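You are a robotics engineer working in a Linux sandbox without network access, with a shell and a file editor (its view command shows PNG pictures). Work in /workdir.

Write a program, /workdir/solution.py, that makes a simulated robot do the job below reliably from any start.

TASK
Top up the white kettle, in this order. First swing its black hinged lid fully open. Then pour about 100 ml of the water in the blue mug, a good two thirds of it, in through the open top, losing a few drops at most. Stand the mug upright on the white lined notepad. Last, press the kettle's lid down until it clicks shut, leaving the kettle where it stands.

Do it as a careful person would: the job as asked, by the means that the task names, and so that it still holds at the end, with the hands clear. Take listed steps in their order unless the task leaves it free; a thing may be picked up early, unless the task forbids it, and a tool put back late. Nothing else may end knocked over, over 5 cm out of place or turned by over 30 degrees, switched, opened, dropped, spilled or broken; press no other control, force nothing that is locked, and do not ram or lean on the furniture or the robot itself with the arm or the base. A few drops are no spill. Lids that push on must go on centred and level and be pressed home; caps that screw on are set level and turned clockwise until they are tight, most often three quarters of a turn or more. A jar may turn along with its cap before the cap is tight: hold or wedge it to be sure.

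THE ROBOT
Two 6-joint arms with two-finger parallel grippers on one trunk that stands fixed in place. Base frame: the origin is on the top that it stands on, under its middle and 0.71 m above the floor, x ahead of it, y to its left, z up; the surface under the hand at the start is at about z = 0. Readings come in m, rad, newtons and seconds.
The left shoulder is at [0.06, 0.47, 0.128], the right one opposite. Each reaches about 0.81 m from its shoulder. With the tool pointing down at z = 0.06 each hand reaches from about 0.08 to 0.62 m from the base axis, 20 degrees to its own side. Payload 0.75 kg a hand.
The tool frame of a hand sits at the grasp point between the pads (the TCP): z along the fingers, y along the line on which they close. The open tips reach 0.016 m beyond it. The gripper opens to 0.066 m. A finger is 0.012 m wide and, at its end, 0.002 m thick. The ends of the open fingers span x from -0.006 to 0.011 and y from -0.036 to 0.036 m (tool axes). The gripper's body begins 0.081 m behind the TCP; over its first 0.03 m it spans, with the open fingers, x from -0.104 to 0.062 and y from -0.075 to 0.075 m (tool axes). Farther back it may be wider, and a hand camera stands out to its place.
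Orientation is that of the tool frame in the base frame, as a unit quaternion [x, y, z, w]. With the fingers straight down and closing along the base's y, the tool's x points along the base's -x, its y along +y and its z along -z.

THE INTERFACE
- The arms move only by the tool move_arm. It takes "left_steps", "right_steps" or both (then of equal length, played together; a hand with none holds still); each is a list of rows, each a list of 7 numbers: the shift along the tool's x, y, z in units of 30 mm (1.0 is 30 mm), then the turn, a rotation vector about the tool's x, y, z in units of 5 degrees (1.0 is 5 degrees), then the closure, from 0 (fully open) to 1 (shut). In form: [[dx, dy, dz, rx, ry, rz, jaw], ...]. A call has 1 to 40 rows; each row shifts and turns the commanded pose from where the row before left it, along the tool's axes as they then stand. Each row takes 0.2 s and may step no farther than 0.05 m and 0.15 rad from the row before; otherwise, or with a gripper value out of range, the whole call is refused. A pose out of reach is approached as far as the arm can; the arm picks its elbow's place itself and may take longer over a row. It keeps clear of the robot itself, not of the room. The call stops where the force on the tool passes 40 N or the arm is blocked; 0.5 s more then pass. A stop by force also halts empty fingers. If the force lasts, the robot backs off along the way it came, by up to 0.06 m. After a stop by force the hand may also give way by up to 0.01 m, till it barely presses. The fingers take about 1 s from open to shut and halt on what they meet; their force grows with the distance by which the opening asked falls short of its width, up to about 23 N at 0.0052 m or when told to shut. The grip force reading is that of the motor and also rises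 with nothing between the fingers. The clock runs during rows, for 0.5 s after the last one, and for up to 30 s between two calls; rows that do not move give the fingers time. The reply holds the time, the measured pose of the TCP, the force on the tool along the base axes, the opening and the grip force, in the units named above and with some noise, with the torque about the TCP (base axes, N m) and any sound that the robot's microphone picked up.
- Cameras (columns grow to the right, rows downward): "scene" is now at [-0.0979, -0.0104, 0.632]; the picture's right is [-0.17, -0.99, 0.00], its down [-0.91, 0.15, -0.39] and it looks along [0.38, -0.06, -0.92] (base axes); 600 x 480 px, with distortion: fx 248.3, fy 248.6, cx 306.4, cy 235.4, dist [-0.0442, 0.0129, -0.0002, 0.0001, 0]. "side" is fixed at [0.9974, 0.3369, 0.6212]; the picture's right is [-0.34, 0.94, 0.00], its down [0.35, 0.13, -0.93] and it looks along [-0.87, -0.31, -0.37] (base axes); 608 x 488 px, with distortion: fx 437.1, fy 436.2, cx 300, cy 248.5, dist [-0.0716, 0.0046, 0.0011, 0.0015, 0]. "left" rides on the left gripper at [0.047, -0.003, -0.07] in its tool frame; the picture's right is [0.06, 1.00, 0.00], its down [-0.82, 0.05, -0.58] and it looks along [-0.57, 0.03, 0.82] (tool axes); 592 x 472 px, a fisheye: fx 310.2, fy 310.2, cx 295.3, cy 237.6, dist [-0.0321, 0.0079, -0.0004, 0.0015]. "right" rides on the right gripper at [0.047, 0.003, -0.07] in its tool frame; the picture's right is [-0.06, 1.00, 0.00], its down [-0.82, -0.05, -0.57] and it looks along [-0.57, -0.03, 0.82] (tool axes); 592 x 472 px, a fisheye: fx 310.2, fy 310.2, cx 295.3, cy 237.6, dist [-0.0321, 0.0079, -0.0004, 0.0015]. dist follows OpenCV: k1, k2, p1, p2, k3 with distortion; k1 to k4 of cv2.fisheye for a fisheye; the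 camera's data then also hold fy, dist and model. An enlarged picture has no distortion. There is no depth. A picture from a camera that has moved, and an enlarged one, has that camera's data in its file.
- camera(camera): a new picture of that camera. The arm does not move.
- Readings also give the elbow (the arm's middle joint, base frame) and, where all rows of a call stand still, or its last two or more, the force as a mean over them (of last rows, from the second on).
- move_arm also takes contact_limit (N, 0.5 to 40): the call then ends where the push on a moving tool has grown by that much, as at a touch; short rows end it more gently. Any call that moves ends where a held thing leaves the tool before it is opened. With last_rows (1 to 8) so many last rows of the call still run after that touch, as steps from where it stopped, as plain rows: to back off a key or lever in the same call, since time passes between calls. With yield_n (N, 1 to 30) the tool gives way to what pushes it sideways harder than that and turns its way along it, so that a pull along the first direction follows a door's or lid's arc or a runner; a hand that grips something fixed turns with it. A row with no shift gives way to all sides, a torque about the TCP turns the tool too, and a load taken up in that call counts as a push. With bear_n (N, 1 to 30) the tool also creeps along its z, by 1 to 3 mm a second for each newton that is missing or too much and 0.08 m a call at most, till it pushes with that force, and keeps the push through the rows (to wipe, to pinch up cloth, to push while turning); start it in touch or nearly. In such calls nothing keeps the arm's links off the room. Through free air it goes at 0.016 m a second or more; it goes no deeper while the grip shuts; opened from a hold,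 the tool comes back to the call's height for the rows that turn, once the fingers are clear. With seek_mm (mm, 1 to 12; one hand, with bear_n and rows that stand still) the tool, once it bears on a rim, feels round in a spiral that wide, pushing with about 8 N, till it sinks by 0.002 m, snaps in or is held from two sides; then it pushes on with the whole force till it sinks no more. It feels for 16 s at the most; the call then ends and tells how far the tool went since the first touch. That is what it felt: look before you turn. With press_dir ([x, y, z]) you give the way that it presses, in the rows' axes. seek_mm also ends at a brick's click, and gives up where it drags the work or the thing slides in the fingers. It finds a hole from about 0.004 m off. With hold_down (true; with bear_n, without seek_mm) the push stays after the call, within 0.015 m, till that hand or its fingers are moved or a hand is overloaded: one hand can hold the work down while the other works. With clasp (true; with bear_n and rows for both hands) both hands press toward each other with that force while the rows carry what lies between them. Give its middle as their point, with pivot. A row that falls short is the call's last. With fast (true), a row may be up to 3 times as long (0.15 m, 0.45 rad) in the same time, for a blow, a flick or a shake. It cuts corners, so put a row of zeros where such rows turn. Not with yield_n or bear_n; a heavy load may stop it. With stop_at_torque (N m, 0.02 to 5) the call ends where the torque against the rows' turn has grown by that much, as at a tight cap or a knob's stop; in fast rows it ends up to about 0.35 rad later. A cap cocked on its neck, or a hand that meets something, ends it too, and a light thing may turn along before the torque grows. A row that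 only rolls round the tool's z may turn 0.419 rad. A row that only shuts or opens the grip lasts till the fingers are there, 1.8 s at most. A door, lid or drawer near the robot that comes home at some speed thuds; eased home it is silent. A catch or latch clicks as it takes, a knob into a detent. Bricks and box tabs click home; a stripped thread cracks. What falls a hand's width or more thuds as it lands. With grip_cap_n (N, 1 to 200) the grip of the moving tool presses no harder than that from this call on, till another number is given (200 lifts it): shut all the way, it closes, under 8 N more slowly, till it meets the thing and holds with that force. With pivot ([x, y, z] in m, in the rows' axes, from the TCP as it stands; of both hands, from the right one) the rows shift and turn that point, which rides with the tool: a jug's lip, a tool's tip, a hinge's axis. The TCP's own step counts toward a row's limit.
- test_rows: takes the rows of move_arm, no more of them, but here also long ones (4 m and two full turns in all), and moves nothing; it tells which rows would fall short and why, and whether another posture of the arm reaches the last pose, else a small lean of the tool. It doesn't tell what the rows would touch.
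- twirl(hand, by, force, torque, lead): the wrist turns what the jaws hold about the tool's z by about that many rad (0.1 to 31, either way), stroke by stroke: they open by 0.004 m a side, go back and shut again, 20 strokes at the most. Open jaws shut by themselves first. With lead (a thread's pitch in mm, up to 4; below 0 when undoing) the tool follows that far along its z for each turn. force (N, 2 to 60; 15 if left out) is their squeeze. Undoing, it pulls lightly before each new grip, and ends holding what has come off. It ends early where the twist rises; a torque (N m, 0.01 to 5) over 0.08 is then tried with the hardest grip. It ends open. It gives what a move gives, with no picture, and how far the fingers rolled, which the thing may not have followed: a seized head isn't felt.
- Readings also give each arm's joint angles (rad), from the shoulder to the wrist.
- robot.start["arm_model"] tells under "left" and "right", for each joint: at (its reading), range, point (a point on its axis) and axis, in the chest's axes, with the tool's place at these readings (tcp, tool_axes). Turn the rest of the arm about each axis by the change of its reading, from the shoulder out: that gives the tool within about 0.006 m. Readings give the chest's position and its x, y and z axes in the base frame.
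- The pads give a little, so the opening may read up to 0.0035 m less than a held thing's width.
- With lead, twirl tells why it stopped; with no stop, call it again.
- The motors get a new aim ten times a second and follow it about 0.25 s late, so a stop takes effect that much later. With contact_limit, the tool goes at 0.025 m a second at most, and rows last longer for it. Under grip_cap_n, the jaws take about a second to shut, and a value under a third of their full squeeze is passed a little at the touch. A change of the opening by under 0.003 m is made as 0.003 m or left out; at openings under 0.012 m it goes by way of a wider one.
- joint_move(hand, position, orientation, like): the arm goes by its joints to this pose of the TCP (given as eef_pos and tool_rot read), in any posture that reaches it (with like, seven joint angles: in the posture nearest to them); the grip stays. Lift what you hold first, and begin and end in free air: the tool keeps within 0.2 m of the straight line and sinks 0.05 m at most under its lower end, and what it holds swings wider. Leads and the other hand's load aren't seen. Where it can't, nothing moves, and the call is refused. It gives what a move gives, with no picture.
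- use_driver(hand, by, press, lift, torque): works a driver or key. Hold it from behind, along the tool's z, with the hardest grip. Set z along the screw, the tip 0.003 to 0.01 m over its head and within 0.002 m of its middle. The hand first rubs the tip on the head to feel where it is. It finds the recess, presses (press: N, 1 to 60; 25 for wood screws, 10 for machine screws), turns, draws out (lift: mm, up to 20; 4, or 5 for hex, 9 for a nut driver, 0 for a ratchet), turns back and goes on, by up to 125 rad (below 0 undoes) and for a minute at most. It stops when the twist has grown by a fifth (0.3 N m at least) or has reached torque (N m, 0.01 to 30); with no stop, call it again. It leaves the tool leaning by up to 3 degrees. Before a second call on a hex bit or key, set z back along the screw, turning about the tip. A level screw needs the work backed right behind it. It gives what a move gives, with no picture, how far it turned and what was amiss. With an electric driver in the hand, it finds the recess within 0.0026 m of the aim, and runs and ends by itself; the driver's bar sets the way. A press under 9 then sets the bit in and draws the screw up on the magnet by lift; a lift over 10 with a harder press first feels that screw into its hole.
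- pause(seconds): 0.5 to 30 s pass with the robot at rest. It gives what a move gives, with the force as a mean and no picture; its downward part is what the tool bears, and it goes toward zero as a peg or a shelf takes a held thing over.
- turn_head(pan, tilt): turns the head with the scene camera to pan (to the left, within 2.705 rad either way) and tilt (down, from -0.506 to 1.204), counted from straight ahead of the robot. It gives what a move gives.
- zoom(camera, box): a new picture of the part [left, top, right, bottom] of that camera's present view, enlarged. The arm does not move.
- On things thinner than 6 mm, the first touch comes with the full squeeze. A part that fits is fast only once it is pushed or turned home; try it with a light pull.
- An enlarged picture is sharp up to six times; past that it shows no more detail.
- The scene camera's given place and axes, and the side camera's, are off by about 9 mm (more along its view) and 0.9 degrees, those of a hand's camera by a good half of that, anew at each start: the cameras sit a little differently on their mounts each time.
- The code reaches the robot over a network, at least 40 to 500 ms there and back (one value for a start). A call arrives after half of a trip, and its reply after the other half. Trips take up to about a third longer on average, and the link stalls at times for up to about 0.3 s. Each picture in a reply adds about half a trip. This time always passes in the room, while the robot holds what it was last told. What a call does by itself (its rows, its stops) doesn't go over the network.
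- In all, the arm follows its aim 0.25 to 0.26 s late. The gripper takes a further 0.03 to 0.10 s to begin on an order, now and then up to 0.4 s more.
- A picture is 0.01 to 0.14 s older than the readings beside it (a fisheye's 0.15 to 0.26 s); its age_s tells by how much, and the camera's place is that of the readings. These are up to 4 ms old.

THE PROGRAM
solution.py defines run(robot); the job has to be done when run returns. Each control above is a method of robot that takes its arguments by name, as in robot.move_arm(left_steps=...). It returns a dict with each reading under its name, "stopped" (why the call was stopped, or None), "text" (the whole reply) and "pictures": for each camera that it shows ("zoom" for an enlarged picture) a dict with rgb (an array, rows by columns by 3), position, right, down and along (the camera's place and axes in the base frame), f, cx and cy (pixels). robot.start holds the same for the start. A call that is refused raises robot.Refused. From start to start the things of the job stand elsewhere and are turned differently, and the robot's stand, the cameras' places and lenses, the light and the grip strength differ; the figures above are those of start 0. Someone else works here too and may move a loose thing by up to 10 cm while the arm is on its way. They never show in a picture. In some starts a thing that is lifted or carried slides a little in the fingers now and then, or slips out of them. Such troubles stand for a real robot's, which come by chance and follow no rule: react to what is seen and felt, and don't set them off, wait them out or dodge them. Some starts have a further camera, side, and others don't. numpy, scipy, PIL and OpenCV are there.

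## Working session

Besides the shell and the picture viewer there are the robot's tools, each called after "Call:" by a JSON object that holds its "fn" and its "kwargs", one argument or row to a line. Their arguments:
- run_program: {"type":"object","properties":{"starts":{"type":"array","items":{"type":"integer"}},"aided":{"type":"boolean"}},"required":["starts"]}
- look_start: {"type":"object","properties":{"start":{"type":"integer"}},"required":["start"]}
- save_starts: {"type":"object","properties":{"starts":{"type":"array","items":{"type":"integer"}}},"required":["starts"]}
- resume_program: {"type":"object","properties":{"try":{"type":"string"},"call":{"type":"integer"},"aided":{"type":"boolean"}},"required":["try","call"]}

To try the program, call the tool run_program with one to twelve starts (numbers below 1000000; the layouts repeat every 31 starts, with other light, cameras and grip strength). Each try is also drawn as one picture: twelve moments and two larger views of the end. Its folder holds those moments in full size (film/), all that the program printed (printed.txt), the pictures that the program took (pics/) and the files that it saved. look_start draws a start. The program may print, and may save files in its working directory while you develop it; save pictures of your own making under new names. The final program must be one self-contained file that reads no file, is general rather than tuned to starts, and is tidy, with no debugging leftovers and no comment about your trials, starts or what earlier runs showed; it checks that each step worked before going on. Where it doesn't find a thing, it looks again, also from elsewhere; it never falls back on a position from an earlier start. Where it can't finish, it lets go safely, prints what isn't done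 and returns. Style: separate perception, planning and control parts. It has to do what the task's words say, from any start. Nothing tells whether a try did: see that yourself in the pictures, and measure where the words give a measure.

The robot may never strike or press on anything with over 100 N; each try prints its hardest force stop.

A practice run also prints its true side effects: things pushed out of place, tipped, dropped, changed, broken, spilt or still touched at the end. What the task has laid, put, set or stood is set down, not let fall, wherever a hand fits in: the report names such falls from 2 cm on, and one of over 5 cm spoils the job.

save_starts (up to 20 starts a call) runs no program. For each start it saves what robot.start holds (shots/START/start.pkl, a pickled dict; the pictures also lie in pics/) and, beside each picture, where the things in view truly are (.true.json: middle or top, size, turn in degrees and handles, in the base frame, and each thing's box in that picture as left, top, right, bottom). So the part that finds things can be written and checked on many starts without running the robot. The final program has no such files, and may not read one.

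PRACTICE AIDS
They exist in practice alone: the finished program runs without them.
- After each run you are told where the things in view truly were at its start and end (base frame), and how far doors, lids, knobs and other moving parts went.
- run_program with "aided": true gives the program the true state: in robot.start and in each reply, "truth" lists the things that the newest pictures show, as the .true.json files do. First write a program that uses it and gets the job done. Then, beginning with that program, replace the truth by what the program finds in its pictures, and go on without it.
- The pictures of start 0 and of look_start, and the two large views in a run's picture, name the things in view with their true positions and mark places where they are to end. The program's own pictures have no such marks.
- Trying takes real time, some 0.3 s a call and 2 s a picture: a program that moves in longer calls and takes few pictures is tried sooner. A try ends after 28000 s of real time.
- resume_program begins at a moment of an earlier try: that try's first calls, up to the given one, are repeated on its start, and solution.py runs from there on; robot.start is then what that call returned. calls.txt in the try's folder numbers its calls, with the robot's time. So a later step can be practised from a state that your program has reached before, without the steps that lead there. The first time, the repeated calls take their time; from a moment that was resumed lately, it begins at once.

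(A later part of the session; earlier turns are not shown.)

Call:
{"fn": "run_program", "kwargs": {
  "starts": [154,155,159,162,171,174,176,181,187,188,191,192]
}}

```text
start 154: the program ran to its end; ended at 206 s after 98 calls; force stops 0; side effects: none; picture: runs/039_start154/film.png
truly, at the start (base frame, m): kettle lid middle [0.276, 0.002, 0.199], turned to -0.0 degrees (shut 0.0, open 82.0); mug middle [0.041, -0.204, 0.048], turned -11.0 degrees; kettle middle [0.25, 0.013, 0.098], turned 158.0 degrees; scribble pad middle [0.251, -0.254, 0.005], turned -89.0 degrees; frosted gel pen middle [0.3, 0.431, 0.004], turned -97.0 degrees; grey twin-tip pen middle [0.337, 0.506, 0.004], turned -100.0 degrees; black sign pen middle [0.357, 0.489, 0.005], turned -99.0 degrees; broad pen nib middle [0.276, 0.516, 0.004], turned to 0.0 degrees (shut 0.0, open 2.0); long double marker cap middle [0.302, 0.533, 0.006], turned 81.0 degrees; peach gel pen middle [0.346, 0.515, 0.005], turned -99.0 degrees; thick black marker middle [0.332, 0.553, 0.008], turned -97.0 degrees; white gel pen middle [0.286, 0.406, 0.004], turned -90.0 degrees; grey twin marker middle [0.324, 0.376, 0.011], turned -88.0 degrees; black double marker middle [0.367, 0.522, 0.005], turned -99.0 degrees; white gel pen cap middle [0.34, 0.406, 0.004], turned -90.0 degrees; black charcoal pencil middle [0.308, 0.391, 0.004], turned -88.0 degrees
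truly, at the end (base frame, m): kettle lid middle [0.275, 0.003, 0.199], turned to -0.0 degrees (shut 0.0, open 82.0); mug middle [0.267, -0.261, 0.058], turned -16.0 degrees; kettle middle [0.249, 0.015, 0.098], turned 157.0 degrees; scribble pad middle [0.251, -0.254, 0.005], turned -89.0 degrees; frosted gel pen middle [0.3, 0.431, 0.004], turned -97.0 degrees; black sign pen middle [0.357, 0.489, 0.005], turned -99.0 degrees; grey twin-tip pen middle [0.337, 0.506, 0.004], turned -100.0 degrees; broad pen nib middle [0.276, 0.516, 0.004], turned to 0.0 degrees (shut 0.0, open 2.0); long double marker cap middle [0.302, 0.533, 0.006], turned 81.0 degrees; peach gel pen middle [0.346, 0.515, 0.005], turned -99.0 degrees; grey twin marker middle [0.324, 0.376, 0.011], turned -88.0 degrees; wooden pen tray middle [0.285, -0.5, 0.012], turned 0.0 degrees; white gel pen middle [0.286, 0.406, 0.004], turned -90.0 degrees; thick black marker middle [0.332, 0.553, 0.008], turned -97.0 degrees; black double marker middle [0.367, 0.522, 0.005], turned -99.0 degrees; black charcoal pencil middle [0.308, 0.391, 0.004], turned -88.0 degrees
truly, parts that move: kettle lid turns from 0 (shut) to 82 (open) degrees: -0 at the start, -0 to 81.8 on the way, -0 at the end; broad pen nib turns from 0 (shut) to 2 (open) degrees: 0 at the start, 0 to 0 on the way, 0 at the end; kettle switch turns from 0 (shut) to 14 (open) degrees: -0 at the start, -0 to -0 on the way, 0 at the end; right table drawer slides from 0 (shut) to 280 (open) mm: 0 at the start, 0 to 0 on the way, 0 at the end
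poured about 104 of 138 ml
Done.

start 155: the program ran to its end; ended at 182 s after 100 calls; force stops 0; side effects: none; picture: runs/039_start155/film.png
truly, at the start (base frame, m): kettle lid middle [0.209, 0.013, 0.199], turned to -0.0 degrees (shut 0.0, open 82.0); mug middle [0.137, -0.245, 0.048], turned -81.0 degrees; kettle middle [0.206, 0.041, 0.098], turned 97.0 degrees; scribble pad middle [0.319, -0.271, 0.005], turned 72.0 degrees; wooden pen tray middle [0.285, -0.5, 0.012], turned 0.0 degrees; frosted gel pen middle [0.3, 0.431, 0.004], turned -97.0 degrees; grey twin-tip pen middle [0.337, 0.506, 0.004], turned -100.0 degrees; black sign pen middle [0.357, 0.489, 0.005], turned -99.0 degrees; broad pen nib middle [0.276, 0.516, 0.004], turned to 0.0 degrees (shut 0.0, open 2.0); long double marker cap middle [0.302, 0.533, 0.006], turned 81.0 degrees; peach gel pen middle [0.346, 0.515, 0.005], turned -99.0 degrees; thick black marker middle [0.332, 0.553, 0.008], turned -97.0 degrees; white gel pen middle [0.286, 0.406, 0.004], turned -90.0 degrees; grey twin marker middle [0.324, 0.376, 0.011], turned -88.0 degrees; black double marker middle [0.367, 0.522, 0.005], turned -99.0 degrees; white gel pen cap middle [0.34, 0.406, 0.004], turned -90.0 degrees
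truly, at the end (base frame, m): kettle lid middle [0.209, 0.013, 0.199], turned to -0.0 degrees (shut 0.0, open 82.0); mug middle [0.32, -0.282, 0.058], turned -100.0 degrees; kettle middle [0.206, 0.041, 0.098], turned 97.0 degrees; scribble pad middle [0.319, -0.271, 0.005], turned 73.0 degrees; frosted gel pen middle [0.3, 0.431, 0.004], turned -97.0 degrees; broad pen nib middle [0.276, 0.516, 0.004], turned to 0.0 degrees (shut 0.0, open 2.0); grey twin-tip pen middle [0.337, 0.506, 0.004], turned -100.0 degrees; wooden pen tray middle [0.285, -0.5, 0.012], turned 0.0 degrees; black sign pen middle [0.357, 0.489, 0.005], turned -99.0 degrees; long double marker cap middle [0.302, 0.533, 0.006], turned 81.0 degrees; peach gel pen middle [0.346, 0.515, 0.005], turned -99.0 degrees; white gel pen middle [0.286, 0.406, 0.004], turned -90.0 degrees; grey twin marker middle [0.324, 0.376, 0.011], turned -88.0 degrees; thick black marker middle [0.332, 0.553, 0.008], turned -97.0 degrees; short grey twin marker cap middle [0.26, 0.374, 0.011], turned 92.0 degrees; white gel pen cap middle [0.34, 0.406, 0.004], turned -90.0 degrees
truly, parts that move: kettle lid turns from 0 (shut) to 82 (open) degrees: -0 at the start, -0 to 81.9 on the way, -0 at the end; broad pen nib turns from 0 (shut) to 2 (open) degrees: 0 at the start, 0 to 0 on the way, 0 at the end; kettle switch turns from 0 (shut) to 14 (open) degrees: -0 at the start, -0 to -0 on the way, 0 at the end; right table drawer slides from 0 (shut) to 280 (open) mm: 0 at the start, 0 to 0 on the way, 0 at the end
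poured about 99 of 137 ml
Done.

start 159: the program ran to its end; ended at 178 s after 95 calls; force stops 0; side effects: none; picture: runs/039_start159/film.png
truly, at the start (base frame, m): kettle lid middle [0.231, 0.014, 0.199], turned to -0.0 degrees (shut 0.0, open 82.0); mug middle [0.018, -0.126, 0.048], turned 91.0 degrees; kettle middle [0.254, -0.002, 0.098], turned -36.0 degrees; scribble pad middle [0.225, -0.301, 0.005], turned 5.0 degrees; grey twin marker middle [0.324, 0.426, 0.011], turned -88.0 degrees; wooden pen tray middle [0.285, -0.45, 0.012], turned 0.0 degrees; short grey twin marker cap middle [0.26, 0.424, 0.011], turned 92.0 degrees; blue gel pen middle [0.29, 0.414, 0.009], turned -89.0 degrees; frosted gel pen middle [0.3, 0.481, 0.004], turned -97.0 degrees; long grey twin marker cap middle [0.363, 0.427, 0.012], turned -88.0 degrees; white gel pen middle [0.286, 0.456, 0.004], turned -90.0 degrees; black charcoal pencil middle [0.308, 0.441, 0.004], turned -88.0 degrees; red twin marker middle [0.323, 0.432, 0.005], turned -88.0 degrees; white gel pen cap middle [0.34, 0.456, 0.004], turned -90.0 degrees; blue gel pen cap middle [0.35, 0.416, 0.009], turned -89.0 degrees; red gel pen middle [0.293, 0.42, 0.004], turned -88.0 degrees
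truly, at the end (base frame, m): kettle lid middle [0.232, 0.013, 0.199], turned to -0.0 degrees (shut 0.0, open 82.0); mug middle [0.216, -0.284, 0.058], turned 132.0 degrees; kettle middle [0.254, -0.004, 0.098], turned -37.0 degrees; scribble pad middle [0.225, -0.301, 0.005], turned 5.0 degrees; grey twin marker middle [0.324, 0.426, 0.011], turned -88.0 degrees; short grey twin marker cap middle [0.26, 0.424, 0.011], turned 92.0 degrees; blue gel pen middle [0.29, 0.414, 0.009], turned -89.0 degrees; frosted gel pen middle [0.3, 0.481, 0.004], turned -97.0 degrees; wooden pen tray middle [0.285, -0.45, 0.012], turned 0.0 degrees; long grey twin marker cap middle [0.363, 0.427, 0.012], turned -88.0 degrees; white gel pen middle [0.286, 0.456, 0.004], turned -90.0 degrees; black charcoal pencil middle [0.308, 0.441, 0.004], turned -88.0 degrees; red twin marker middle [0.323, 0.432, 0.005], turned -88.0 degrees; white gel pen cap middle [0.34, 0.456, 0.004], turned -90.0 degrees; blue gel pen cap middle [0.35, 0.416, 0.009], turned -89.0 degrees; red gel pen middle [0.293, 0.42, 0.004], turned -88.0 degrees
truly, parts that move: kettle lid turns from 0 (shut) to 82 (open) degrees: -0 at the start, -0 to 82 on the way, -0 at the end; kettle switch turns from 0 (shut) to 14 (open) degrees: -0 at the start, -0 to -0 on the way, 0 at the end; right table drawer slides from 0 (shut) to 280 (open) mm: 0 at the start, 0 to 0 on the way, 0 at the end
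poured about 107 of 135 ml
Done.

start 162: the program ran to its end; ended at 195 s after 98 calls; force stops 0; side effects: none; picture: runs/039_start162/film.png
truly, at the start (base frame, m): kettle lid middle [0.277, 0.0, 0.199], turned to -0.0 degrees (shut 0.0, open 82.0); mug middle [0.032, -0.201, 0.048], turned 47.0 degrees; kettle middle [0.286, 0.027, 0.098], turned 72.0 degrees; scribble pad middle [0.273, -0.331, 0.005], turned 158.0 degrees; thick black marker middle [0.332, 0.503, 0.008], turned -97.0 degrees; long double marker cap middle [0.302, 0.483, 0.006], turned 81.0 degrees; broad pen nib middle [0.276, 0.466, 0.004], turned to 0.0 degrees (shut 0.0, open 2.0); grey twin-tip pen middle [0.337, 0.456, 0.004], turned -100.0 degrees; peach gel pen middle [0.346, 0.465, 0.005], turned -99.0 degrees; black sign pen middle [0.357, 0.439, 0.005], turned -99.0 degrees; black double marker middle [0.367, 0.472, 0.005], turned -99.0 degrees; black brush pen middle [0.373, 0.484, 0.005], turned -98.0 degrees; olive gel pen middle [0.333, 0.529, 0.004], turned -94.0 degrees; wooden pen tray middle [0.285, -0.55, 0.012], turned 0.0 degrees; frosted gel pen middle [0.3, 0.381, 0.004], turned -97.0 degrees; grey rollerball pen middle [0.334, 0.565, 0.005], turned -92.0 degrees
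truly, at the end (base frame, m): kettle lid middle [0.276, 0.001, 0.199], turned to -0.0 degrees (shut 0.0, open 82.0); mug middle [0.259, -0.334, 0.058], turned -140.0 degrees; kettle middle [0.285, 0.027, 0.098], turned 72.0 degrees; scribble pad middle [0.273, -0.331, 0.005], turned 158.0 degrees; thick black marker middle [0.332, 0.503, 0.008], turned -97.0 degrees; long double marker cap middle [0.302, 0.483, 0.006], turned 81.0 degrees; grey twin-tip pen middle [0.337, 0.456, 0.004], turned -100.0 degrees; peach gel pen middle [0.346, 0.465, 0.005], turned -99.0 degrees; black sign pen middle [0.357, 0.439, 0.005], turned -99.0 degrees; black double marker middle [0.367, 0.472, 0.005], turned -99.0 degrees; olive gel pen middle [0.333, 0.529, 0.004], turned -94.0 degrees; black brush pen middle [0.373, 0.484, 0.005], turned -98.0 degrees; wooden pen tray middle [0.285, -0.55, 0.012], turned 0.0 degrees; grey rollerball pen middle [0.334, 0.565, 0.005], turned -92.0 degrees; frosted gel pen middle [0.3, 0.381, 0.004], turned -97.0 degrees; aqua click pen middle [0.399, 0.506, 0.005], turned -104.0 degrees
truly, parts that move: kettle lid turns from 0 (shut) to 82 (open) degrees: -0 at the start, -0 to 82 on the way, -0 at the end; broad pen nib turns from 0 (shut) to 2 (open) degrees: 0 at the start, 0 to 0 on the way, 0 at the end; kettle switch turns from 0 (shut) to 14 (open) degrees: -0 at the start, -0 to -0 on the way, 0 at the end; right table drawer slides from 0 (shut) to 280 (open) mm: 0 at the start, 0 to 0 on the way, 0 at the end
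poured about 102 of 137 ml
Done.

start 171: the program ran to its end; ended at 301 s after 149 calls; force stops 0; side effects: none; picture: runs/039_start171/film.png
truly, at the start (base frame, m): kettle lid middle [0.256, 0.123, 0.199], turned to -0.0 degrees (shut 0.0, open 82.0); mug middle [0.026, -0.14, 0.048], turned 64.0 degrees; kettle middle [0.238, 0.102, 0.098], turned -130.0 degrees; scribble pad middle [0.33, -0.198, 0.005], turned 134.0 degrees; grey twin marker middle [0.324, 0.426, 0.011], turned -88.0 degrees; wooden pen tray middle [0.285, -0.45, 0.012], turned 0.0 degrees; short grey twin marker cap middle [0.26, 0.424, 0.011], turned 92.0 degrees; blue gel pen middle [0.29, 0.414, 0.009], turned -89.0 degrees; frosted gel pen middle [0.3, 0.481, 0.004], turned -97.0 degrees; white gel pen middle [0.286, 0.456, 0.004], turned -90.0 degrees; long grey twin marker cap middle [0.363, 0.427, 0.012], turned -88.0 degrees; black charcoal pencil middle [0.308, 0.441, 0.004], turned -88.0 degrees; red twin marker middle [0.323, 0.432, 0.005], turned -88.0 degrees; white gel pen cap middle [0.34, 0.456, 0.004], turned -90.0 degrees; blue gel pen cap middle [0.35, 0.416, 0.009], turned -89.0 degrees; red gel pen middle [0.293, 0.42, 0.004], turned -88.0 degrees
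truly, at the end (base frame, m): kettle lid middle [0.258, 0.123, 0.199], turned to -0.0 degrees (shut 0.0, open 82.0); mug middle [0.322, -0.193, 0.058], turned 160.0 degrees; kettle middle [0.239, 0.102, 0.098], turned -131.0 degrees; scribble pad middle [0.33, -0.198, 0.005], turned 134.0 degrees; grey twin marker middle [0.324, 0.426, 0.011], turned -88.0 degrees; short grey twin marker cap middle [0.26, 0.424, 0.011], turned 92.0 degrees; frosted gel pen middle [0.3, 0.481, 0.004], turned -97.0 degrees; blue gel pen middle [0.29, 0.414, 0.009], turned -89.0 degrees; white gel pen middle [0.286, 0.456, 0.004], turned -90.0 degrees; black charcoal pencil middle [0.308, 0.441, 0.004], turned -88.0 degrees; long grey twin marker cap middle [0.363, 0.427, 0.012], turned -88.0 degrees; red twin marker middle [0.323, 0.432, 0.005], turned -88.0 degrees; blue gel pen cap middle [0.35, 0.416, 0.009], turned -89.0 degrees; red gel pen middle [0.293, 0.42, 0.004], turned -88.0 degrees; wooden pen tray middle [0.285, -0.45, 0.012], turned 0.0 degrees; dark sketching pencil middle [0.319, 0.409, 0.004], turned -90.0 degrees
truly, parts that move: kettle lid turns from 0 (shut) to 82 (open) degrees: -0 at the start, -0 to 82 on the way, -0 at the end; kettle switch turns from 0 (shut) to 14 (open) degrees: -0 at the start, -0 to -0 on the way, 0 at the end; right table drawer slides from 0 (shut) to 280 (open) mm: 0 at the start, 0 to 0 on the way, 0 at the end
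poured about 99 of 136 ml
Done.

start 174: the program ran to its end; ended at 273 s after 152 calls; force stops 0; side effects: none; picture: runs/039_start174/film.png
truly, at the start (base frame, m): kettle lid middle [0.348, 0.129, 0.199], turned to -0.0 degrees (shut 0.0, open 82.0); mug middle [0.115, -0.143, 0.048], turned 166.0 degrees; kettle middle [0.337, 0.103, 0.098], turned -113.0 degrees; scribble pad middle [0.326, -0.241, 0.005], turned -150.0 degrees; grey twin marker middle [0.324, 0.426, 0.011], turned -88.0 degrees; short grey twin marker cap middle [0.26, 0.424, 0.011], turned 92.0 degrees; wooden pen tray middle [0.285, -0.45, 0.012], turned 0.0 degrees; blue gel pen middle [0.29, 0.414, 0.009], turned -89.0 degrees; frosted gel pen middle [0.3, 0.481, 0.004], turned -97.0 degrees; white gel pen middle [0.286, 0.456, 0.004], turned -90.0 degrees; long grey twin marker cap middle [0.363, 0.427, 0.012], turned -88.0 degrees; black charcoal pencil middle [0.308, 0.441, 0.004], turned -88.0 degrees; red twin marker middle [0.323, 0.432, 0.005], turned -88.0 degrees; white gel pen cap middle [0.34, 0.456, 0.004], turned -90.0 degrees; blue gel pen cap middle [0.35, 0.416, 0.009], turned -89.0 degrees; red gel pen middle [0.293, 0.42, 0.004], turned -88.0 degrees
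truly, at the end (base frame, m): kettle lid middle [0.348, 0.129, 0.199], turned to -0.0 degrees (shut 0.0, open 82.0); mug middle [0.346, -0.246, 0.058], turned -21.0 degrees; kettle middle [0.337, 0.103, 0.098], turned -113.0 degrees; scribble pad middle [0.326, -0.241, 0.005], turned -150.0 degrees; grey twin marker middle [0.324, 0.426, 0.011], turned -88.0 degrees; short grey twin marker cap middle [0.26, 0.424, 0.011], turned 92.0 degrees; blue gel pen middle [0.29, 0.414, 0.009], turned -89.0 degrees; frosted gel pen middle [0.3, 0.481, 0.004], turned -97.0 degrees; white gel pen middle [0.286, 0.456, 0.004], turned -90.0 degrees; long grey twin marker cap middle [0.363, 0.427, 0.012], turned -88.0 degrees; black charcoal pencil middle [0.308, 0.441, 0.004], turned -88.0 degrees; wooden pen tray middle [0.285, -0.45, 0.012], turned 0.0 degrees; red twin marker middle [0.323, 0.432, 0.005], turned -88.0 degrees; white gel pen cap middle [0.34, 0.456, 0.004], turned -90.0 degrees; blue gel pen cap middle [0.35, 0.416, 0.009], turned -89.0 degrees; red gel pen middle [0.293, 0.42, 0.004], turned -88.0 degrees
truly, parts that move: kettle lid turns from 0 (shut) to 82 (open) degrees: -0 at the start, -0 to 82 on the way, -0 at the end; kettle switch turns from 0 (shut) to 14 (open) degrees: -0 at the start, -0 to -0 on the way, 0 at the end; right table drawer slides from 0 (shut) to 280 (open) mm: 0 at the start, 0 to 0 on the way, 0 at the end
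poured about 103 of 138 ml
Done.

start 176: the program ran to its end; ended at 259 s after 148 calls; force stops 0; side effects: none; picture: runs/039_start176/film.png
truly, at the start (base frame, m): kettle lid middle [0.438, 0.138, 0.199], turned to -0.0 degrees (shut 0.0, open 82.0); mug middle [0.052, -0.106, 0.048], turned 174.0 degrees; kettle middle [0.466, 0.13, 0.098], turned -14.0 degrees; scribble pad middle [0.405, -0.2, 0.005], turned 105.0 degrees; grey twin marker middle [0.324, 0.426, 0.011], turned -88.0 degrees; wooden pen tray middle [0.285, -0.45, 0.012], turned 0.0 degrees; short grey twin marker cap middle [0.26, 0.424, 0.011], turned 92.0 degrees; frosted gel pen middle [0.3, 0.481, 0.004], turned -97.0 degrees; blue gel pen middle [0.29, 0.414, 0.009], turned -89.0 degrees; white gel pen middle [0.286, 0.456, 0.004], turned -90.0 degrees; long grey twin marker cap middle [0.363, 0.427, 0.012], turned -88.0 degrees; black charcoal pencil middle [0.308, 0.441, 0.004], turned -88.0 degrees; red twin marker middle [0.323, 0.432, 0.005], turned -88.0 degrees; white gel pen cap middle [0.34, 0.456, 0.004], turned -90.0 degrees; blue gel pen cap middle [0.35, 0.416, 0.009], turned -89.0 degrees; red gel pen middle [0.293, 0.42, 0.004], turned -88.0 degrees
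truly, at the end (base frame, m): kettle lid middle [0.439, 0.136, 0.199], turned to -0.0 degrees (shut 0.0, open 82.0); mug middle [0.394, -0.196, 0.058], turned 127.0 degrees; kettle middle [0.466, 0.129, 0.098], turned -12.0 degrees; scribble pad middle [0.405, -0.2, 0.005], turned 105.0 degrees; grey twin marker middle [0.324, 0.426, 0.011], turned -88.0 degrees; short grey twin marker cap middle [0.26, 0.424, 0.011], turned 92.0 degrees; wooden pen tray middle [0.285, -0.45, 0.012], turned 0.0 degrees; frosted gel pen middle [0.3, 0.481, 0.004], turned -97.0 degrees; blue gel pen middle [0.29, 0.414, 0.009], turned -89.0 degrees; white gel pen middle [0.286, 0.456, 0.004], turned -90.0 degrees; black charcoal pencil middle [0.308, 0.441, 0.004], turned -88.0 degrees; red twin marker middle [0.323, 0.432, 0.005], turned -88.0 degrees; long grey twin marker cap middle [0.363, 0.427, 0.012], turned -88.0 degrees; white gel pen cap middle [0.34, 0.456, 0.004], turned -90.0 degrees; red gel pen middle [0.293, 0.42, 0.004], turned -88.0 degrees; blue gel pen cap middle [0.35, 0.416, 0.009], turned -89.0 degrees
truly, parts that move: kettle lid turns from 0 (shut) to 82 (open) degrees: -0 at the start, -0 to 82 on the way, -0 at the end; kettle switch turns from 0 (shut) to 14 (open) degrees: -0 at the start, -0 to -0 on the way, 0 at the end; right table drawer slides from 0 (shut) to 280 (open) mm: 0 at the start, 0 to 0 on the way, 0 at the end
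poured about 102 of 135 ml
Done.

start 181: the program ran to its end; ended at 307 s after 149 calls; force stops 0; side effects: none; picture: runs/039_start181/film.png
truly, at the start (base frame, m): kettle lid middle [0.318, 0.097, 0.199], turned to -0.0 degrees (shut 0.0, open 82.0); mug middle [0.037, -0.104, 0.048], turned -3.0 degrees; kettle middle [0.301, 0.075, 0.098], turned -127.0 degrees; scribble pad middle [0.339, -0.221, 0.005], turned 124.0 degrees; grey twin marker middle [0.324, 0.426, 0.011], turned -88.0 degrees; wooden pen tray middle [0.285, -0.45, 0.012], turned 0.0 degrees; short grey twin marker cap middle [0.26, 0.424, 0.011], turned 92.0 degrees; frosted gel pen middle [0.3, 0.481, 0.004], turned -97.0 degrees; blue gel pen middle [0.29, 0.414, 0.009], turned -89.0 degrees; white gel pen middle [0.286, 0.456, 0.004], turned -90.0 degrees; long grey twin marker cap middle [0.363, 0.427, 0.012], turned -88.0 degrees; black charcoal pencil middle [0.308, 0.441, 0.004], turned -88.0 degrees; red twin marker middle [0.323, 0.432, 0.005], turned -88.0 degrees; white gel pen cap middle [0.34, 0.456, 0.004], turned -90.0 degrees; blue gel pen cap middle [0.35, 0.416, 0.009], turned -89.0 degrees; red gel pen middle [0.293, 0.42, 0.004], turned -88.0 degrees
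truly, at the end (base frame, m): kettle lid middle [0.318, 0.096, 0.199], turned to -0.0 degrees (shut 0.0, open 82.0); mug middle [0.351, -0.212, 0.058], turned -2.0 degrees; kettle middle [0.301, 0.074, 0.098], turned -126.0 degrees; scribble pad middle [0.339, -0.221, 0.005], turned 124.0 degrees; grey twin marker middle [0.324, 0.426, 0.011], turned -88.0 degrees; wooden pen tray middle [0.285, -0.45, 0.012], turned 0.0 degrees; short grey twin marker cap middle [0.26, 0.424, 0.011], turned 92.0 degrees; frosted gel pen middle [0.3, 0.481, 0.004], turned -97.0 degrees; blue gel pen middle [0.29, 0.414, 0.009], turned -89.0 degrees; white gel pen middle [0.286, 0.456, 0.004], turned -90.0 degrees; black charcoal pencil middle [0.308, 0.441, 0.004], turned -88.0 degrees; long grey twin marker cap middle [0.363, 0.427, 0.012], turned -88.0 degrees; red twin marker middle [0.323, 0.432, 0.005], turned -88.0 degrees; white gel pen cap middle [0.34, 0.456, 0.004], turned -90.0 degrees; blue gel pen cap middle [0.35, 0.416, 0.009], turned -89.0 degrees; red gel pen middle [0.293, 0.42, 0.004], turned -88.0 degrees
truly, parts that move: kettle lid turns from 0 (shut) to 82 (open) degrees: -0 at the start, -0 to 82 on the way, -0 at the end; kettle switch turns from 0 (shut) to 14 (open) degrees: -0 at the start, -0 to -0 on the way, 0 at the end; right table drawer slides from 0 (shut) to 280 (open) mm: 0 at the start, 0 to 0 on the way, 0 at the end
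poured about 99 of 137 ml
Done.

start 187: the program ran to its end; ended at 322 s after 173 calls; force stops 0; side effects: spilled 20 ml or g; something was spilt; picture: runs/039_start187/film.png
truly, at the start (base frame, m): kettle lid middle [0.318, 0.019, 0.199], turned to -0.0 degrees (shut 0.0, open 82.0); mug middle [0.065, -0.261, 0.048], turned 174.0 degrees; kettle middle [0.309, -0.008, 0.098], turned -108.0 degrees; scribble pad middle [0.256, -0.26, 0.005], turned 163.0 degrees; wooden pen tray middle [0.285, -0.5, 0.012], turned 0.0 degrees; frosted gel pen middle [0.3, 0.431, 0.004], turned -97.0 degrees; grey twin-tip pen middle [0.337, 0.506, 0.004], turned -100.0 degrees; black sign pen middle [0.357, 0.489, 0.005], turned -99.0 degrees; broad pen nib middle [0.276, 0.516, 0.004], turned to 0.0 degrees (shut 0.0, open 2.0); long double marker cap middle [0.302, 0.533, 0.006], turned 81.0 degrees; peach gel pen middle [0.346, 0.515, 0.005], turned -99.0 degrees; thick black marker middle [0.332, 0.553, 0.008], turned -97.0 degrees; white gel pen middle [0.286, 0.406, 0.004], turned -90.0 degrees; grey twin marker middle [0.324, 0.376, 0.011], turned -88.0 degrees; black double marker middle [0.367, 0.522, 0.005], turned -99.0 degrees; white gel pen cap middle [0.34, 0.406, 0.004], turned -90.0 degrees
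truly, at the end (base frame, m): kettle lid middle [0.318, 0.019, 0.199], turned to -0.0 degrees (shut 0.0, open 82.0); mug middle [0.274, -0.257, 0.058], turned -1.0 degrees; kettle middle [0.309, -0.008, 0.098], turned -108.0 degrees; scribble pad middle [0.256, -0.26, 0.005], turned 163.0 degrees; wooden pen tray middle [0.285, -0.5, 0.012], turned 0.0 degrees; frosted gel pen middle [0.3, 0.431, 0.004], turned -97.0 degrees; black sign pen middle [0.357, 0.489, 0.005], turned -99.0 degrees; grey twin-tip pen middle [0.337, 0.506, 0.004], turned -100.0 degrees; broad pen nib middle [0.276, 0.516, 0.004], turned to 0.0 degrees (shut 0.0, open 2.0); long double marker cap middle [0.302, 0.533, 0.006], turned 81.0 degrees; grey twin marker middle [0.324, 0.376, 0.011], turned -88.0 degrees; white gel pen middle [0.286, 0.406, 0.004], turned -90.0 degrees; peach gel pen middle [0.346, 0.515, 0.005], turned -99.0 degrees; white gel pen cap middle [0.34, 0.406, 0.004], turned -90.0 degrees; short grey twin marker cap middle [0.26, 0.374, 0.011], turned 92.0 degrees; black charcoal pencil middle [0.308, 0.391, 0.004], turned -88.0 degrees
truly, parts that move: kettle lid turns from 0 (shut) to 82 (open) degrees: -0 at the start, -0 to 81.8 on the way, -0 at the end; broad pen nib turns from 0 (shut) to 2 (open) degrees: 0 at the start, 0 to 0 on the way, 0 at the end; kettle switch turns from 0 (shut) to 14 (open) degrees: -0 at the start, -0 to -0 on the way, 0 at the end; right table drawer slides from 0 (shut) to 280 (open) mm: 0 at the start, 0 to 0 on the way, 0 at the end
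pour_water: the left arm was stopped: stopped in row 33 (left hand): the held thing left the tool; the commanded pose is now the measured one
poured about 96 of 117 ml
Done.

start 188: the program ran to its end; ended at 308 s after 147 calls; force stops 0; side effects: none; picture: runs/039_start188/film.png
truly, at the start (base frame, m): kettle lid middle [0.32, 0.064, 0.199], turned to -0.0 degrees (shut 0.0, open 82.0); mug middle [0.179, -0.322, 0.048], turned -74.0 degrees; kettle middle [0.299, 0.046, 0.098], turned -138.0 degrees; scribble pad middle [0.362, -0.264, 0.005], turned -61.0 degrees; wooden pen tray middle [0.285, -0.5, 0.012], turned 0.0 degrees; frosted gel pen middle [0.3, 0.431, 0.004], turned -97.0 degrees; black sign pen middle [0.357, 0.489, 0.005], turned -99.0 degrees; grey twin-tip pen middle [0.337, 0.506, 0.004], turned -100.0 degrees; broad pen nib middle [0.276, 0.516, 0.004], turned to 0.0 degrees (shut 0.0, open 2.0); long double marker cap middle [0.302, 0.533, 0.006], turned 81.0 degrees; peach gel pen middle [0.346, 0.515, 0.005], turned -99.0 degrees; grey twin marker middle [0.324, 0.376, 0.011], turned -88.0 degrees; white gel pen middle [0.286, 0.406, 0.004], turned -90.0 degrees; white gel pen cap middle [0.34, 0.406, 0.004], turned -90.0 degrees; thick black marker middle [0.332, 0.553, 0.008], turned -97.0 degrees; black double marker middle [0.367, 0.522, 0.005], turned -99.0 degrees
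truly, at the end (base frame, m): kettle lid middle [0.32, 0.064, 0.199], turned to -0.0 degrees (shut 0.0, open 82.0); mug middle [0.356, -0.279, 0.058], turned -121.0 degrees; kettle middle [0.299, 0.046, 0.098], turned -138.0 degrees; scribble pad middle [0.362, -0.264, 0.005], turned -61.0 degrees; wooden pen tray middle [0.285, -0.5, 0.012], turned 0.0 degrees; grey twin-tip pen middle [0.337, 0.506, 0.004], turned -100.0 degrees; broad pen nib middle [0.276, 0.516, 0.004], turned to 0.0 degrees (shut 0.0, open 2.0); black sign pen middle [0.357, 0.489, 0.005], turned -99.0 degrees; frosted gel pen middle [0.3, 0.431, 0.004], turned -97.0 degrees; long double marker cap middle [0.302, 0.533, 0.006], turned 81.0 degrees; peach gel pen middle [0.346, 0.515, 0.005], turned -99.0 degrees; thick black marker middle [0.332, 0.553, 0.008], turned -97.0 degrees; black double marker middle [0.367, 0.522, 0.005], turned -99.0 degrees; white gel pen middle [0.286, 0.406, 0.004], turned -90.0 degrees; grey twin marker middle [0.324, 0.376, 0.011], turned -88.0 degrees; white gel pen cap middle [0.34, 0.406, 0.004], turned -90.0 degrees
truly, parts that move: kettle lid turns from 0 (shut) to 82 (open) degrees: -0 at the start, -0 to 82 on the way, -0 at the end; broad pen nib turns from 0 (shut) to 2 (open) degrees: 0 at the start, 0 to 0 on the way, 0 at the end; kettle switch turns from 0 (shut) to 14 (open) degrees: -0 at the start, -0 to -0 on the way, 0 at the end; right table drawer slides from 0 (shut) to 280 (open) mm: 0 at the start, 0 to 0 on the way, 0 at the end
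poured about 103 of 137 ml
Done.

start 191: the program ran to its end; ended at 192 s after 98 calls; force stops 0; side effects: none; picture: runs/039_start191/film.png
truly, at the start (base frame, m): kettle lid middle [0.343, 0.036, 0.199], turned to -0.0 degrees (shut 0.0, open 82.0); mug middle [0.005, -0.117, 0.048], turned 160.0 degrees; kettle middle [0.315, 0.042, 0.098], turned 170.0 degrees; scribble pad middle [0.217, -0.314, 0.005], turned -14.0 degrees; long double marker cap middle [0.302, 0.483, 0.006], turned 81.0 degrees; thick black marker middle [0.332, 0.503, 0.008], turned -97.0 degrees; broad pen nib middle [0.276, 0.466, 0.004], turned to 0.0 degrees (shut 0.0, open 2.0); grey twin-tip pen middle [0.337, 0.456, 0.004], turned -100.0 degrees; peach gel pen middle [0.346, 0.465, 0.005], turned -99.0 degrees; black sign pen middle [0.357, 0.439, 0.005], turned -99.0 degrees; black double marker middle [0.367, 0.472, 0.005], turned -99.0 degrees; black brush pen middle [0.373, 0.484, 0.005], turned -98.0 degrees; olive gel pen middle [0.333, 0.529, 0.004], turned -94.0 degrees; wooden pen tray middle [0.285, -0.55, 0.012], turned 0.0 degrees; frosted gel pen middle [0.3, 0.381, 0.004], turned -97.0 degrees; grey rollerball pen middle [0.334, 0.565, 0.005], turned -92.0 degrees
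truly, at the end (base frame, m): kettle lid middle [0.342, 0.037, 0.199], turned to -0.0 degrees (shut 0.0, open 82.0); mug middle [0.211, -0.297, 0.058], turned 99.0 degrees; kettle middle [0.315, 0.042, 0.098], turned 169.0 degrees; scribble pad middle [0.217, -0.314, 0.005], turned -14.0 degrees; thick black marker middle [0.332, 0.503, 0.008], turned -97.0 degrees; long double marker cap middle [0.302, 0.483, 0.006], turned 81.0 degrees; grey twin-tip pen middle [0.337, 0.456, 0.004], turned -100.0 degrees; peach gel pen middle [0.346, 0.465, 0.005], turned -99.0 degrees; broad pen nib middle [0.276, 0.466, 0.004], turned to 0.0 degrees (shut 0.0, open 2.0); black double marker middle [0.367, 0.472, 0.005], turned -99.0 degrees; black sign pen middle [0.357, 0.439, 0.005], turned -99.0 degrees; black brush pen middle [0.373, 0.484, 0.005], turned -98.0 degrees; olive gel pen middle [0.333, 0.529, 0.004], turned -94.0 degrees; grey rollerball pen middle [0.334, 0.565, 0.005], turned -92.0 degrees; aqua click pen middle [0.399, 0.506, 0.005], turned -104.0 degrees; frosted gel pen middle [0.3, 0.381, 0.004], turned -97.0 degrees
truly, parts that move: kettle lid turns from 0 (shut) to 82 (open) degrees: -0 at the start, -0 to 82 on the way, -0 at the end; broad pen nib turns from 0 (shut) to 2 (open) degrees: 0 at the start, 0 to 0 on the way, 0 at the end; kettle switch turns from 0 (shut) to 14 (open) degrees: -0 at the start, -0 to -0 on the way, 0 at the end; right table drawer slides from 0 (shut) to 280 (open) mm: 0 at the start, 0 to 0 on the way, 0 at the end
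poured about 99 of 139 ml
Done.

start 192: the program ran to its end; ended at 228 s after 103 calls; force stops 0; side effects: none; picture: runs/039_start192/film.png
truly, at the start (base frame, m): kettle lid middle [0.422, -0.02, 0.199], turned to -0.0 degrees (shut 0.0, open 82.0); mug middle [0.086, -0.187, 0.048], turned -89.0 degrees; kettle middle [0.444, -0.003, 0.098], turned 39.0 degrees; scribble pad middle [0.351, -0.276, 0.005], turned 116.0 degrees; thick black marker middle [0.332, 0.503, 0.008], turned -97.0 degrees; long double marker cap middle [0.302, 0.483, 0.006], turned 81.0 degrees; broad pen nib middle [0.276, 0.466, 0.004], turned to 0.0 degrees (shut 0.0, open 2.0); grey twin-tip pen middle [0.337, 0.456, 0.004], turned -100.0 degrees; peach gel pen middle [0.346, 0.465, 0.005], turned -99.0 degrees; black sign pen middle [0.357, 0.439, 0.005], turned -99.0 degrees; black double marker middle [0.367, 0.472, 0.005], turned -99.0 degrees; black brush pen middle [0.373, 0.484, 0.005], turned -98.0 degrees; olive gel pen middle [0.333, 0.529, 0.004], turned -94.0 degrees; wooden pen tray middle [0.285, -0.55, 0.012], turned 0.0 degrees; frosted gel pen middle [0.3, 0.381, 0.004], turned -97.0 degrees; grey rollerball pen middle [0.334, 0.565, 0.005], turned -92.0 degrees
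truly, at the end (base frame, m): kettle lid middle [0.419, -0.021, 0.199], turned to -0.0 degrees (shut 0.0, open 82.0); mug middle [0.349, -0.266, 0.058], turned 139.0 degrees; kettle middle [0.442, -0.004, 0.098], turned 37.0 degrees; scribble pad middle [0.351, -0.276, 0.005], turned 116.0 degrees; thick black marker middle [0.332, 0.503, 0.008], turned -97.0 degrees; long double marker cap middle [0.302, 0.483, 0.006], turned 81.0 degrees; grey twin-tip pen middle [0.337, 0.456, 0.004], turned -100.0 degrees; broad pen nib middle [0.276, 0.466, 0.004], turned to 0.0 degrees (shut 0.0, open 2.0); peach gel pen middle [0.346, 0.465, 0.005], turned -99.0 degrees; black sign pen middle [0.357, 0.439, 0.005], turned -99.0 degrees; black double marker middle [0.367, 0.472, 0.005], turned -99.0 degrees; black brush pen middle [0.373, 0.484, 0.005], turned -98.0 degrees; olive gel pen middle [0.333, 0.529, 0.004], turned -94.0 degrees; frosted gel pen middle [0.3, 0.381, 0.004], turned -97.0 degrees; aqua click pen middle [0.399, 0.506, 0.005], turned -104.0 degrees; grey rollerball pen middle [0.334, 0.565, 0.005], turned -92.0 degrees
truly, parts that move: kettle lid turns from 0 (shut) to 82 (open) degrees: -0 at the start, -0 to 82 on the way, -0 at the end; broad pen nib turns from 0 (shut) to 2 (open) degrees: 0 at the start, 0 to 0 on the way, 0 at the end; kettle switch turns from 0 (shut) to 14 (open) degrees: -0 at the start, -0 to -0 on the way, 0 at the end; right table drawer slides from 0 (shut) to 280 (open) mm: 0 at the start, 0 to 0 on the way, 0 at the end
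poured about 108 of 136 ml
Done.
```

View /workdir/runs/039_start187/film.png

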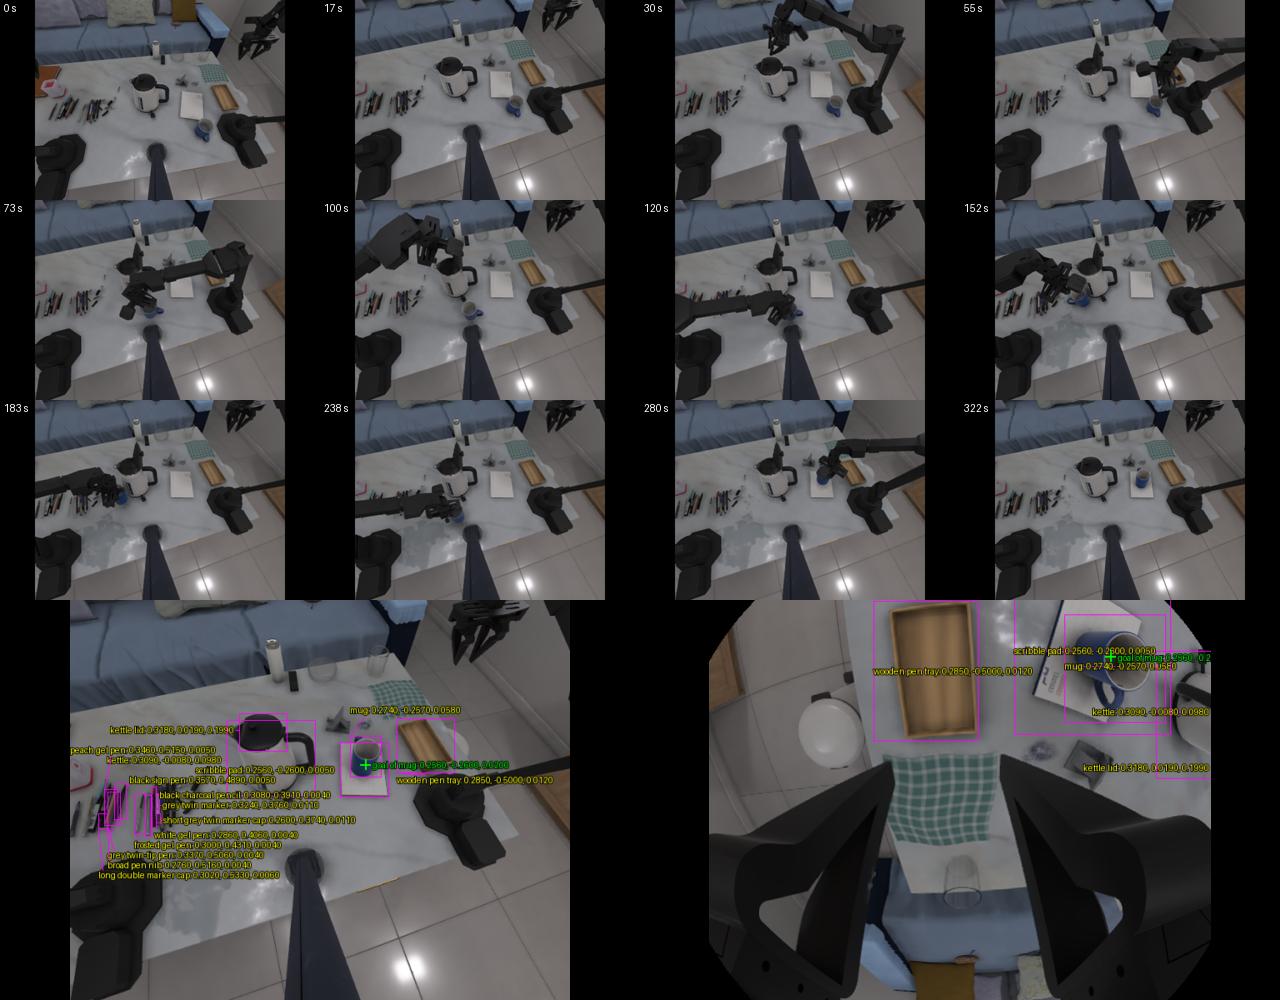

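```bash
cd /workdir && sed -n 58,90p runs/039_start187/calls.txt | tr '\n' ';'; echo; ls runs/039_start187/pics/*.png | sed 's/.*\///; s/.png//' | awk -F_ '$1>=60 && $1<=125' | tr '\n' ' '; ls runs/039_start187/film
```

```text
58 109.5 s move_arm;59 109.5 s camera;60 113.1 s move_arm;61 113.1 s camera;62 115.1 s move_arm;63 115.2 s camera;64 117.3 s move_arm;65 118.3 s move_arm;66 120.1 s move_arm;67 120.2 s camera;68 120.7 s camera;69 123.5 s move_arm;70 123.5 s camera;71 132.5 s move_arm;72 137.1 s move_arm;73 137.1 s zoom;74 137.7 s camera;75 146.8 s move_arm;76 149.3 s move_arm;77 149.4 s zoom;78 149.9 s zoom;79 150.3 s camera;80 152.1 s zoom;81 152.3 s camera;82 158.3 s move_arm;83 158.6 s camera;84 159.0 s camera;85 165.5 s move_arm;86 165.6 s camera;87 172.6 s move_arm;88 172.7 s camera;89 174.7 s move_arm;90 174.7 s camera;
062_right 067_left 069_left 070_scene 072_left 075_left 077_left 082_left 083_left 085_left 089_zoom 090_left 094_zoom 095_zoom 096_scene 097_zoom 098_scene 100_left 101_scene 103_left 106_left 108_left 112_left 113_left 116_left 120_zoom 121_left 00_0s.png
01_17s.png
02_30s.png
03_55s.png
04_73s.png
05_100s.png
06_120s.png
07_152s.png
08_183s.png
09_238s.png
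10_280s.png
11_322s.png
```

```bash
cd /workdir && cmp solution.py cand_037.py && wc -l solution.py src/* && cat runs/039_start187/printed.txt && sed -n 55,100p runs/039_start187/calls.txt | cut -c1-260
```

```text
  1975 solution.py
     5 src/0_head.py
   112 src/a_geometry.py
    47 src/b_kinematics.py
   104 src/b_solids.py
   236 src/c_camera.py
   148 src/c_outlines.py
   204 src/d_survey.py
    97 src/d_water.py
   130 src/e_room.py
   175 src/f_plans.py
   165 src/g_control.py
   552 src/h_job.py
  3950 total
pour_water: the left arm was stopped: stopped in row 33 (left hand): the held thing left the tool; the commanded pose is now the measured one
poured about 96 of 117 ml
Done.
55 104.2 s move_arm
56 104.2 s camera
57 104.7 s camera
58 109.5 s move_arm
59 109.5 s camera
60 113.1 s move_arm
61 113.1 s camera
62 115.1 s move_arm
63 115.2 s camera
64 117.3 s move_arm
65 118.3 s move_arm
66 120.1 s move_arm
67 120.2 s camera
68 120.7 s camera
69 123.5 s move_arm
70 123.5 s camera
71 132.5 s move_arm
72 137.1 s move_arm
73 137.1 s zoom
74 137.7 s camera
75 146.8 s move_arm
76 149.3 s move_arm
77 149.4 s zoom
78 149.9 s zoom
79 150.3 s camera
80 152.1 s zoom
81 152.3 s camera
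82 158.3 s move_arm
83 158.6 s camera
84 159.0 s camera
85 165.5 s move_arm
86 165.6 s camera
87 172.6 s move_arm
88 172.7 s camera
89 174.7 s move_arm
90 174.7 s camera
91 177.0 s move_arm
92 178.0 s move_arm
93 179.8 s move_arm
94 179.8 s camera
95 180.4 s camera
96 183.5 s move_arm
97 183.5 s camera
98 192.6 s move_arm
99 196.4 s move_arm
100 196.5 s zoom
```

```bash
cd /workdir && cat build.sh && ls exp | head -100 && ls runs/039_start187/pics | grep png | tr '\n' ' '
```

```text
#!/bin/bash
cd /workdir; cat src/*.py "$@" > solution.py; python -m py_compile solution.py && wc -l solution.py
an1.py
an2.py
an3.py
an_route.py
an_route2.py
devhook.py
drops.py
e1.py
e2.py
e3.py
e4.py
e5.py
e6.py
force_lean.py
g1.py
g2.py
g3.py
g4.py
g5.py
gauges.pkl
inject.py
kfit.py
kfit2.py
kviews.pkl
lib.py
lib2.py
lib3.py
mfit.py
off_rand.py
offline.py
pourx.py
r1.py
routes
routes_old
shapes0.py
show_cover.py
stop_early.py
t_28.py
t_28b.py
t_clut.py
t_cover.py
t_far.py
t_far2.py
t_far3.py
t_far4.py
t_find.py
t_fric.py
t_fric2.py
t_gauge.py
t_gauge2.py
t_gauge3.py
t_gauge4.py
t_gauge5.py
t_handle.py
t_held.py
t_lag.py
t_lean.py
t_level0.py
t_lid.py
t_lid2.py
t_lid3.py
t_moved.py
t_names.py
t_plan.py
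t_puddle.py
t_route.py
t_route2.py
t_route3.py
t_slip.py
t_survey.py
t_tab.py
v1.py
vis.py
x_fast.py
xs.py
000_left.png 000_right.png 000_scene.png 000_side.png 002_scene.png 003_zoom.png 006_scene.png 007_zoom.png 009_scene.png 010_zoom.png 011_scene.png 014_right.png 016_right.png 019_right.png 021_right.png 030_right.png 031_zoom.png 032_scene.png 035_right.png 037_right.png 039_right.png 044_right.png 047_right.png 050_right.png 058_right.png 062_right.png 067_left.png 069_left.png 070_scene.png 072_left.png 075_left.png 077_left.png 082_left.png 083_left.png 085_left.png 089_zoom.png 090_left.png 094_zoom.png 095_zoom.png 096_scene.png 097_zoom.png 098_scene.png 100_left.png 101_scene.png 103_left.png 106_left.png 108_left.png 112_left.png 113_left.png 116_left.png 120_zoom.png 121_left.png 127_left.png 134_left.png 135_zoom.png 137_left.png 145_left.png 148_left.png 150_scene.png 152_right.png 154_right.png 157_right.png 161_right.png 163_right.png 166_right.png 167_zoom.png 174_right.png 177_right.png 178_right.png 181_right.png 183_right.png 192_right.png 193_zoom.png 195_zoom.png 196_zoom.png 197_zoom.png 198_scene.png 199_zoom.png 200_zoom.png 
```

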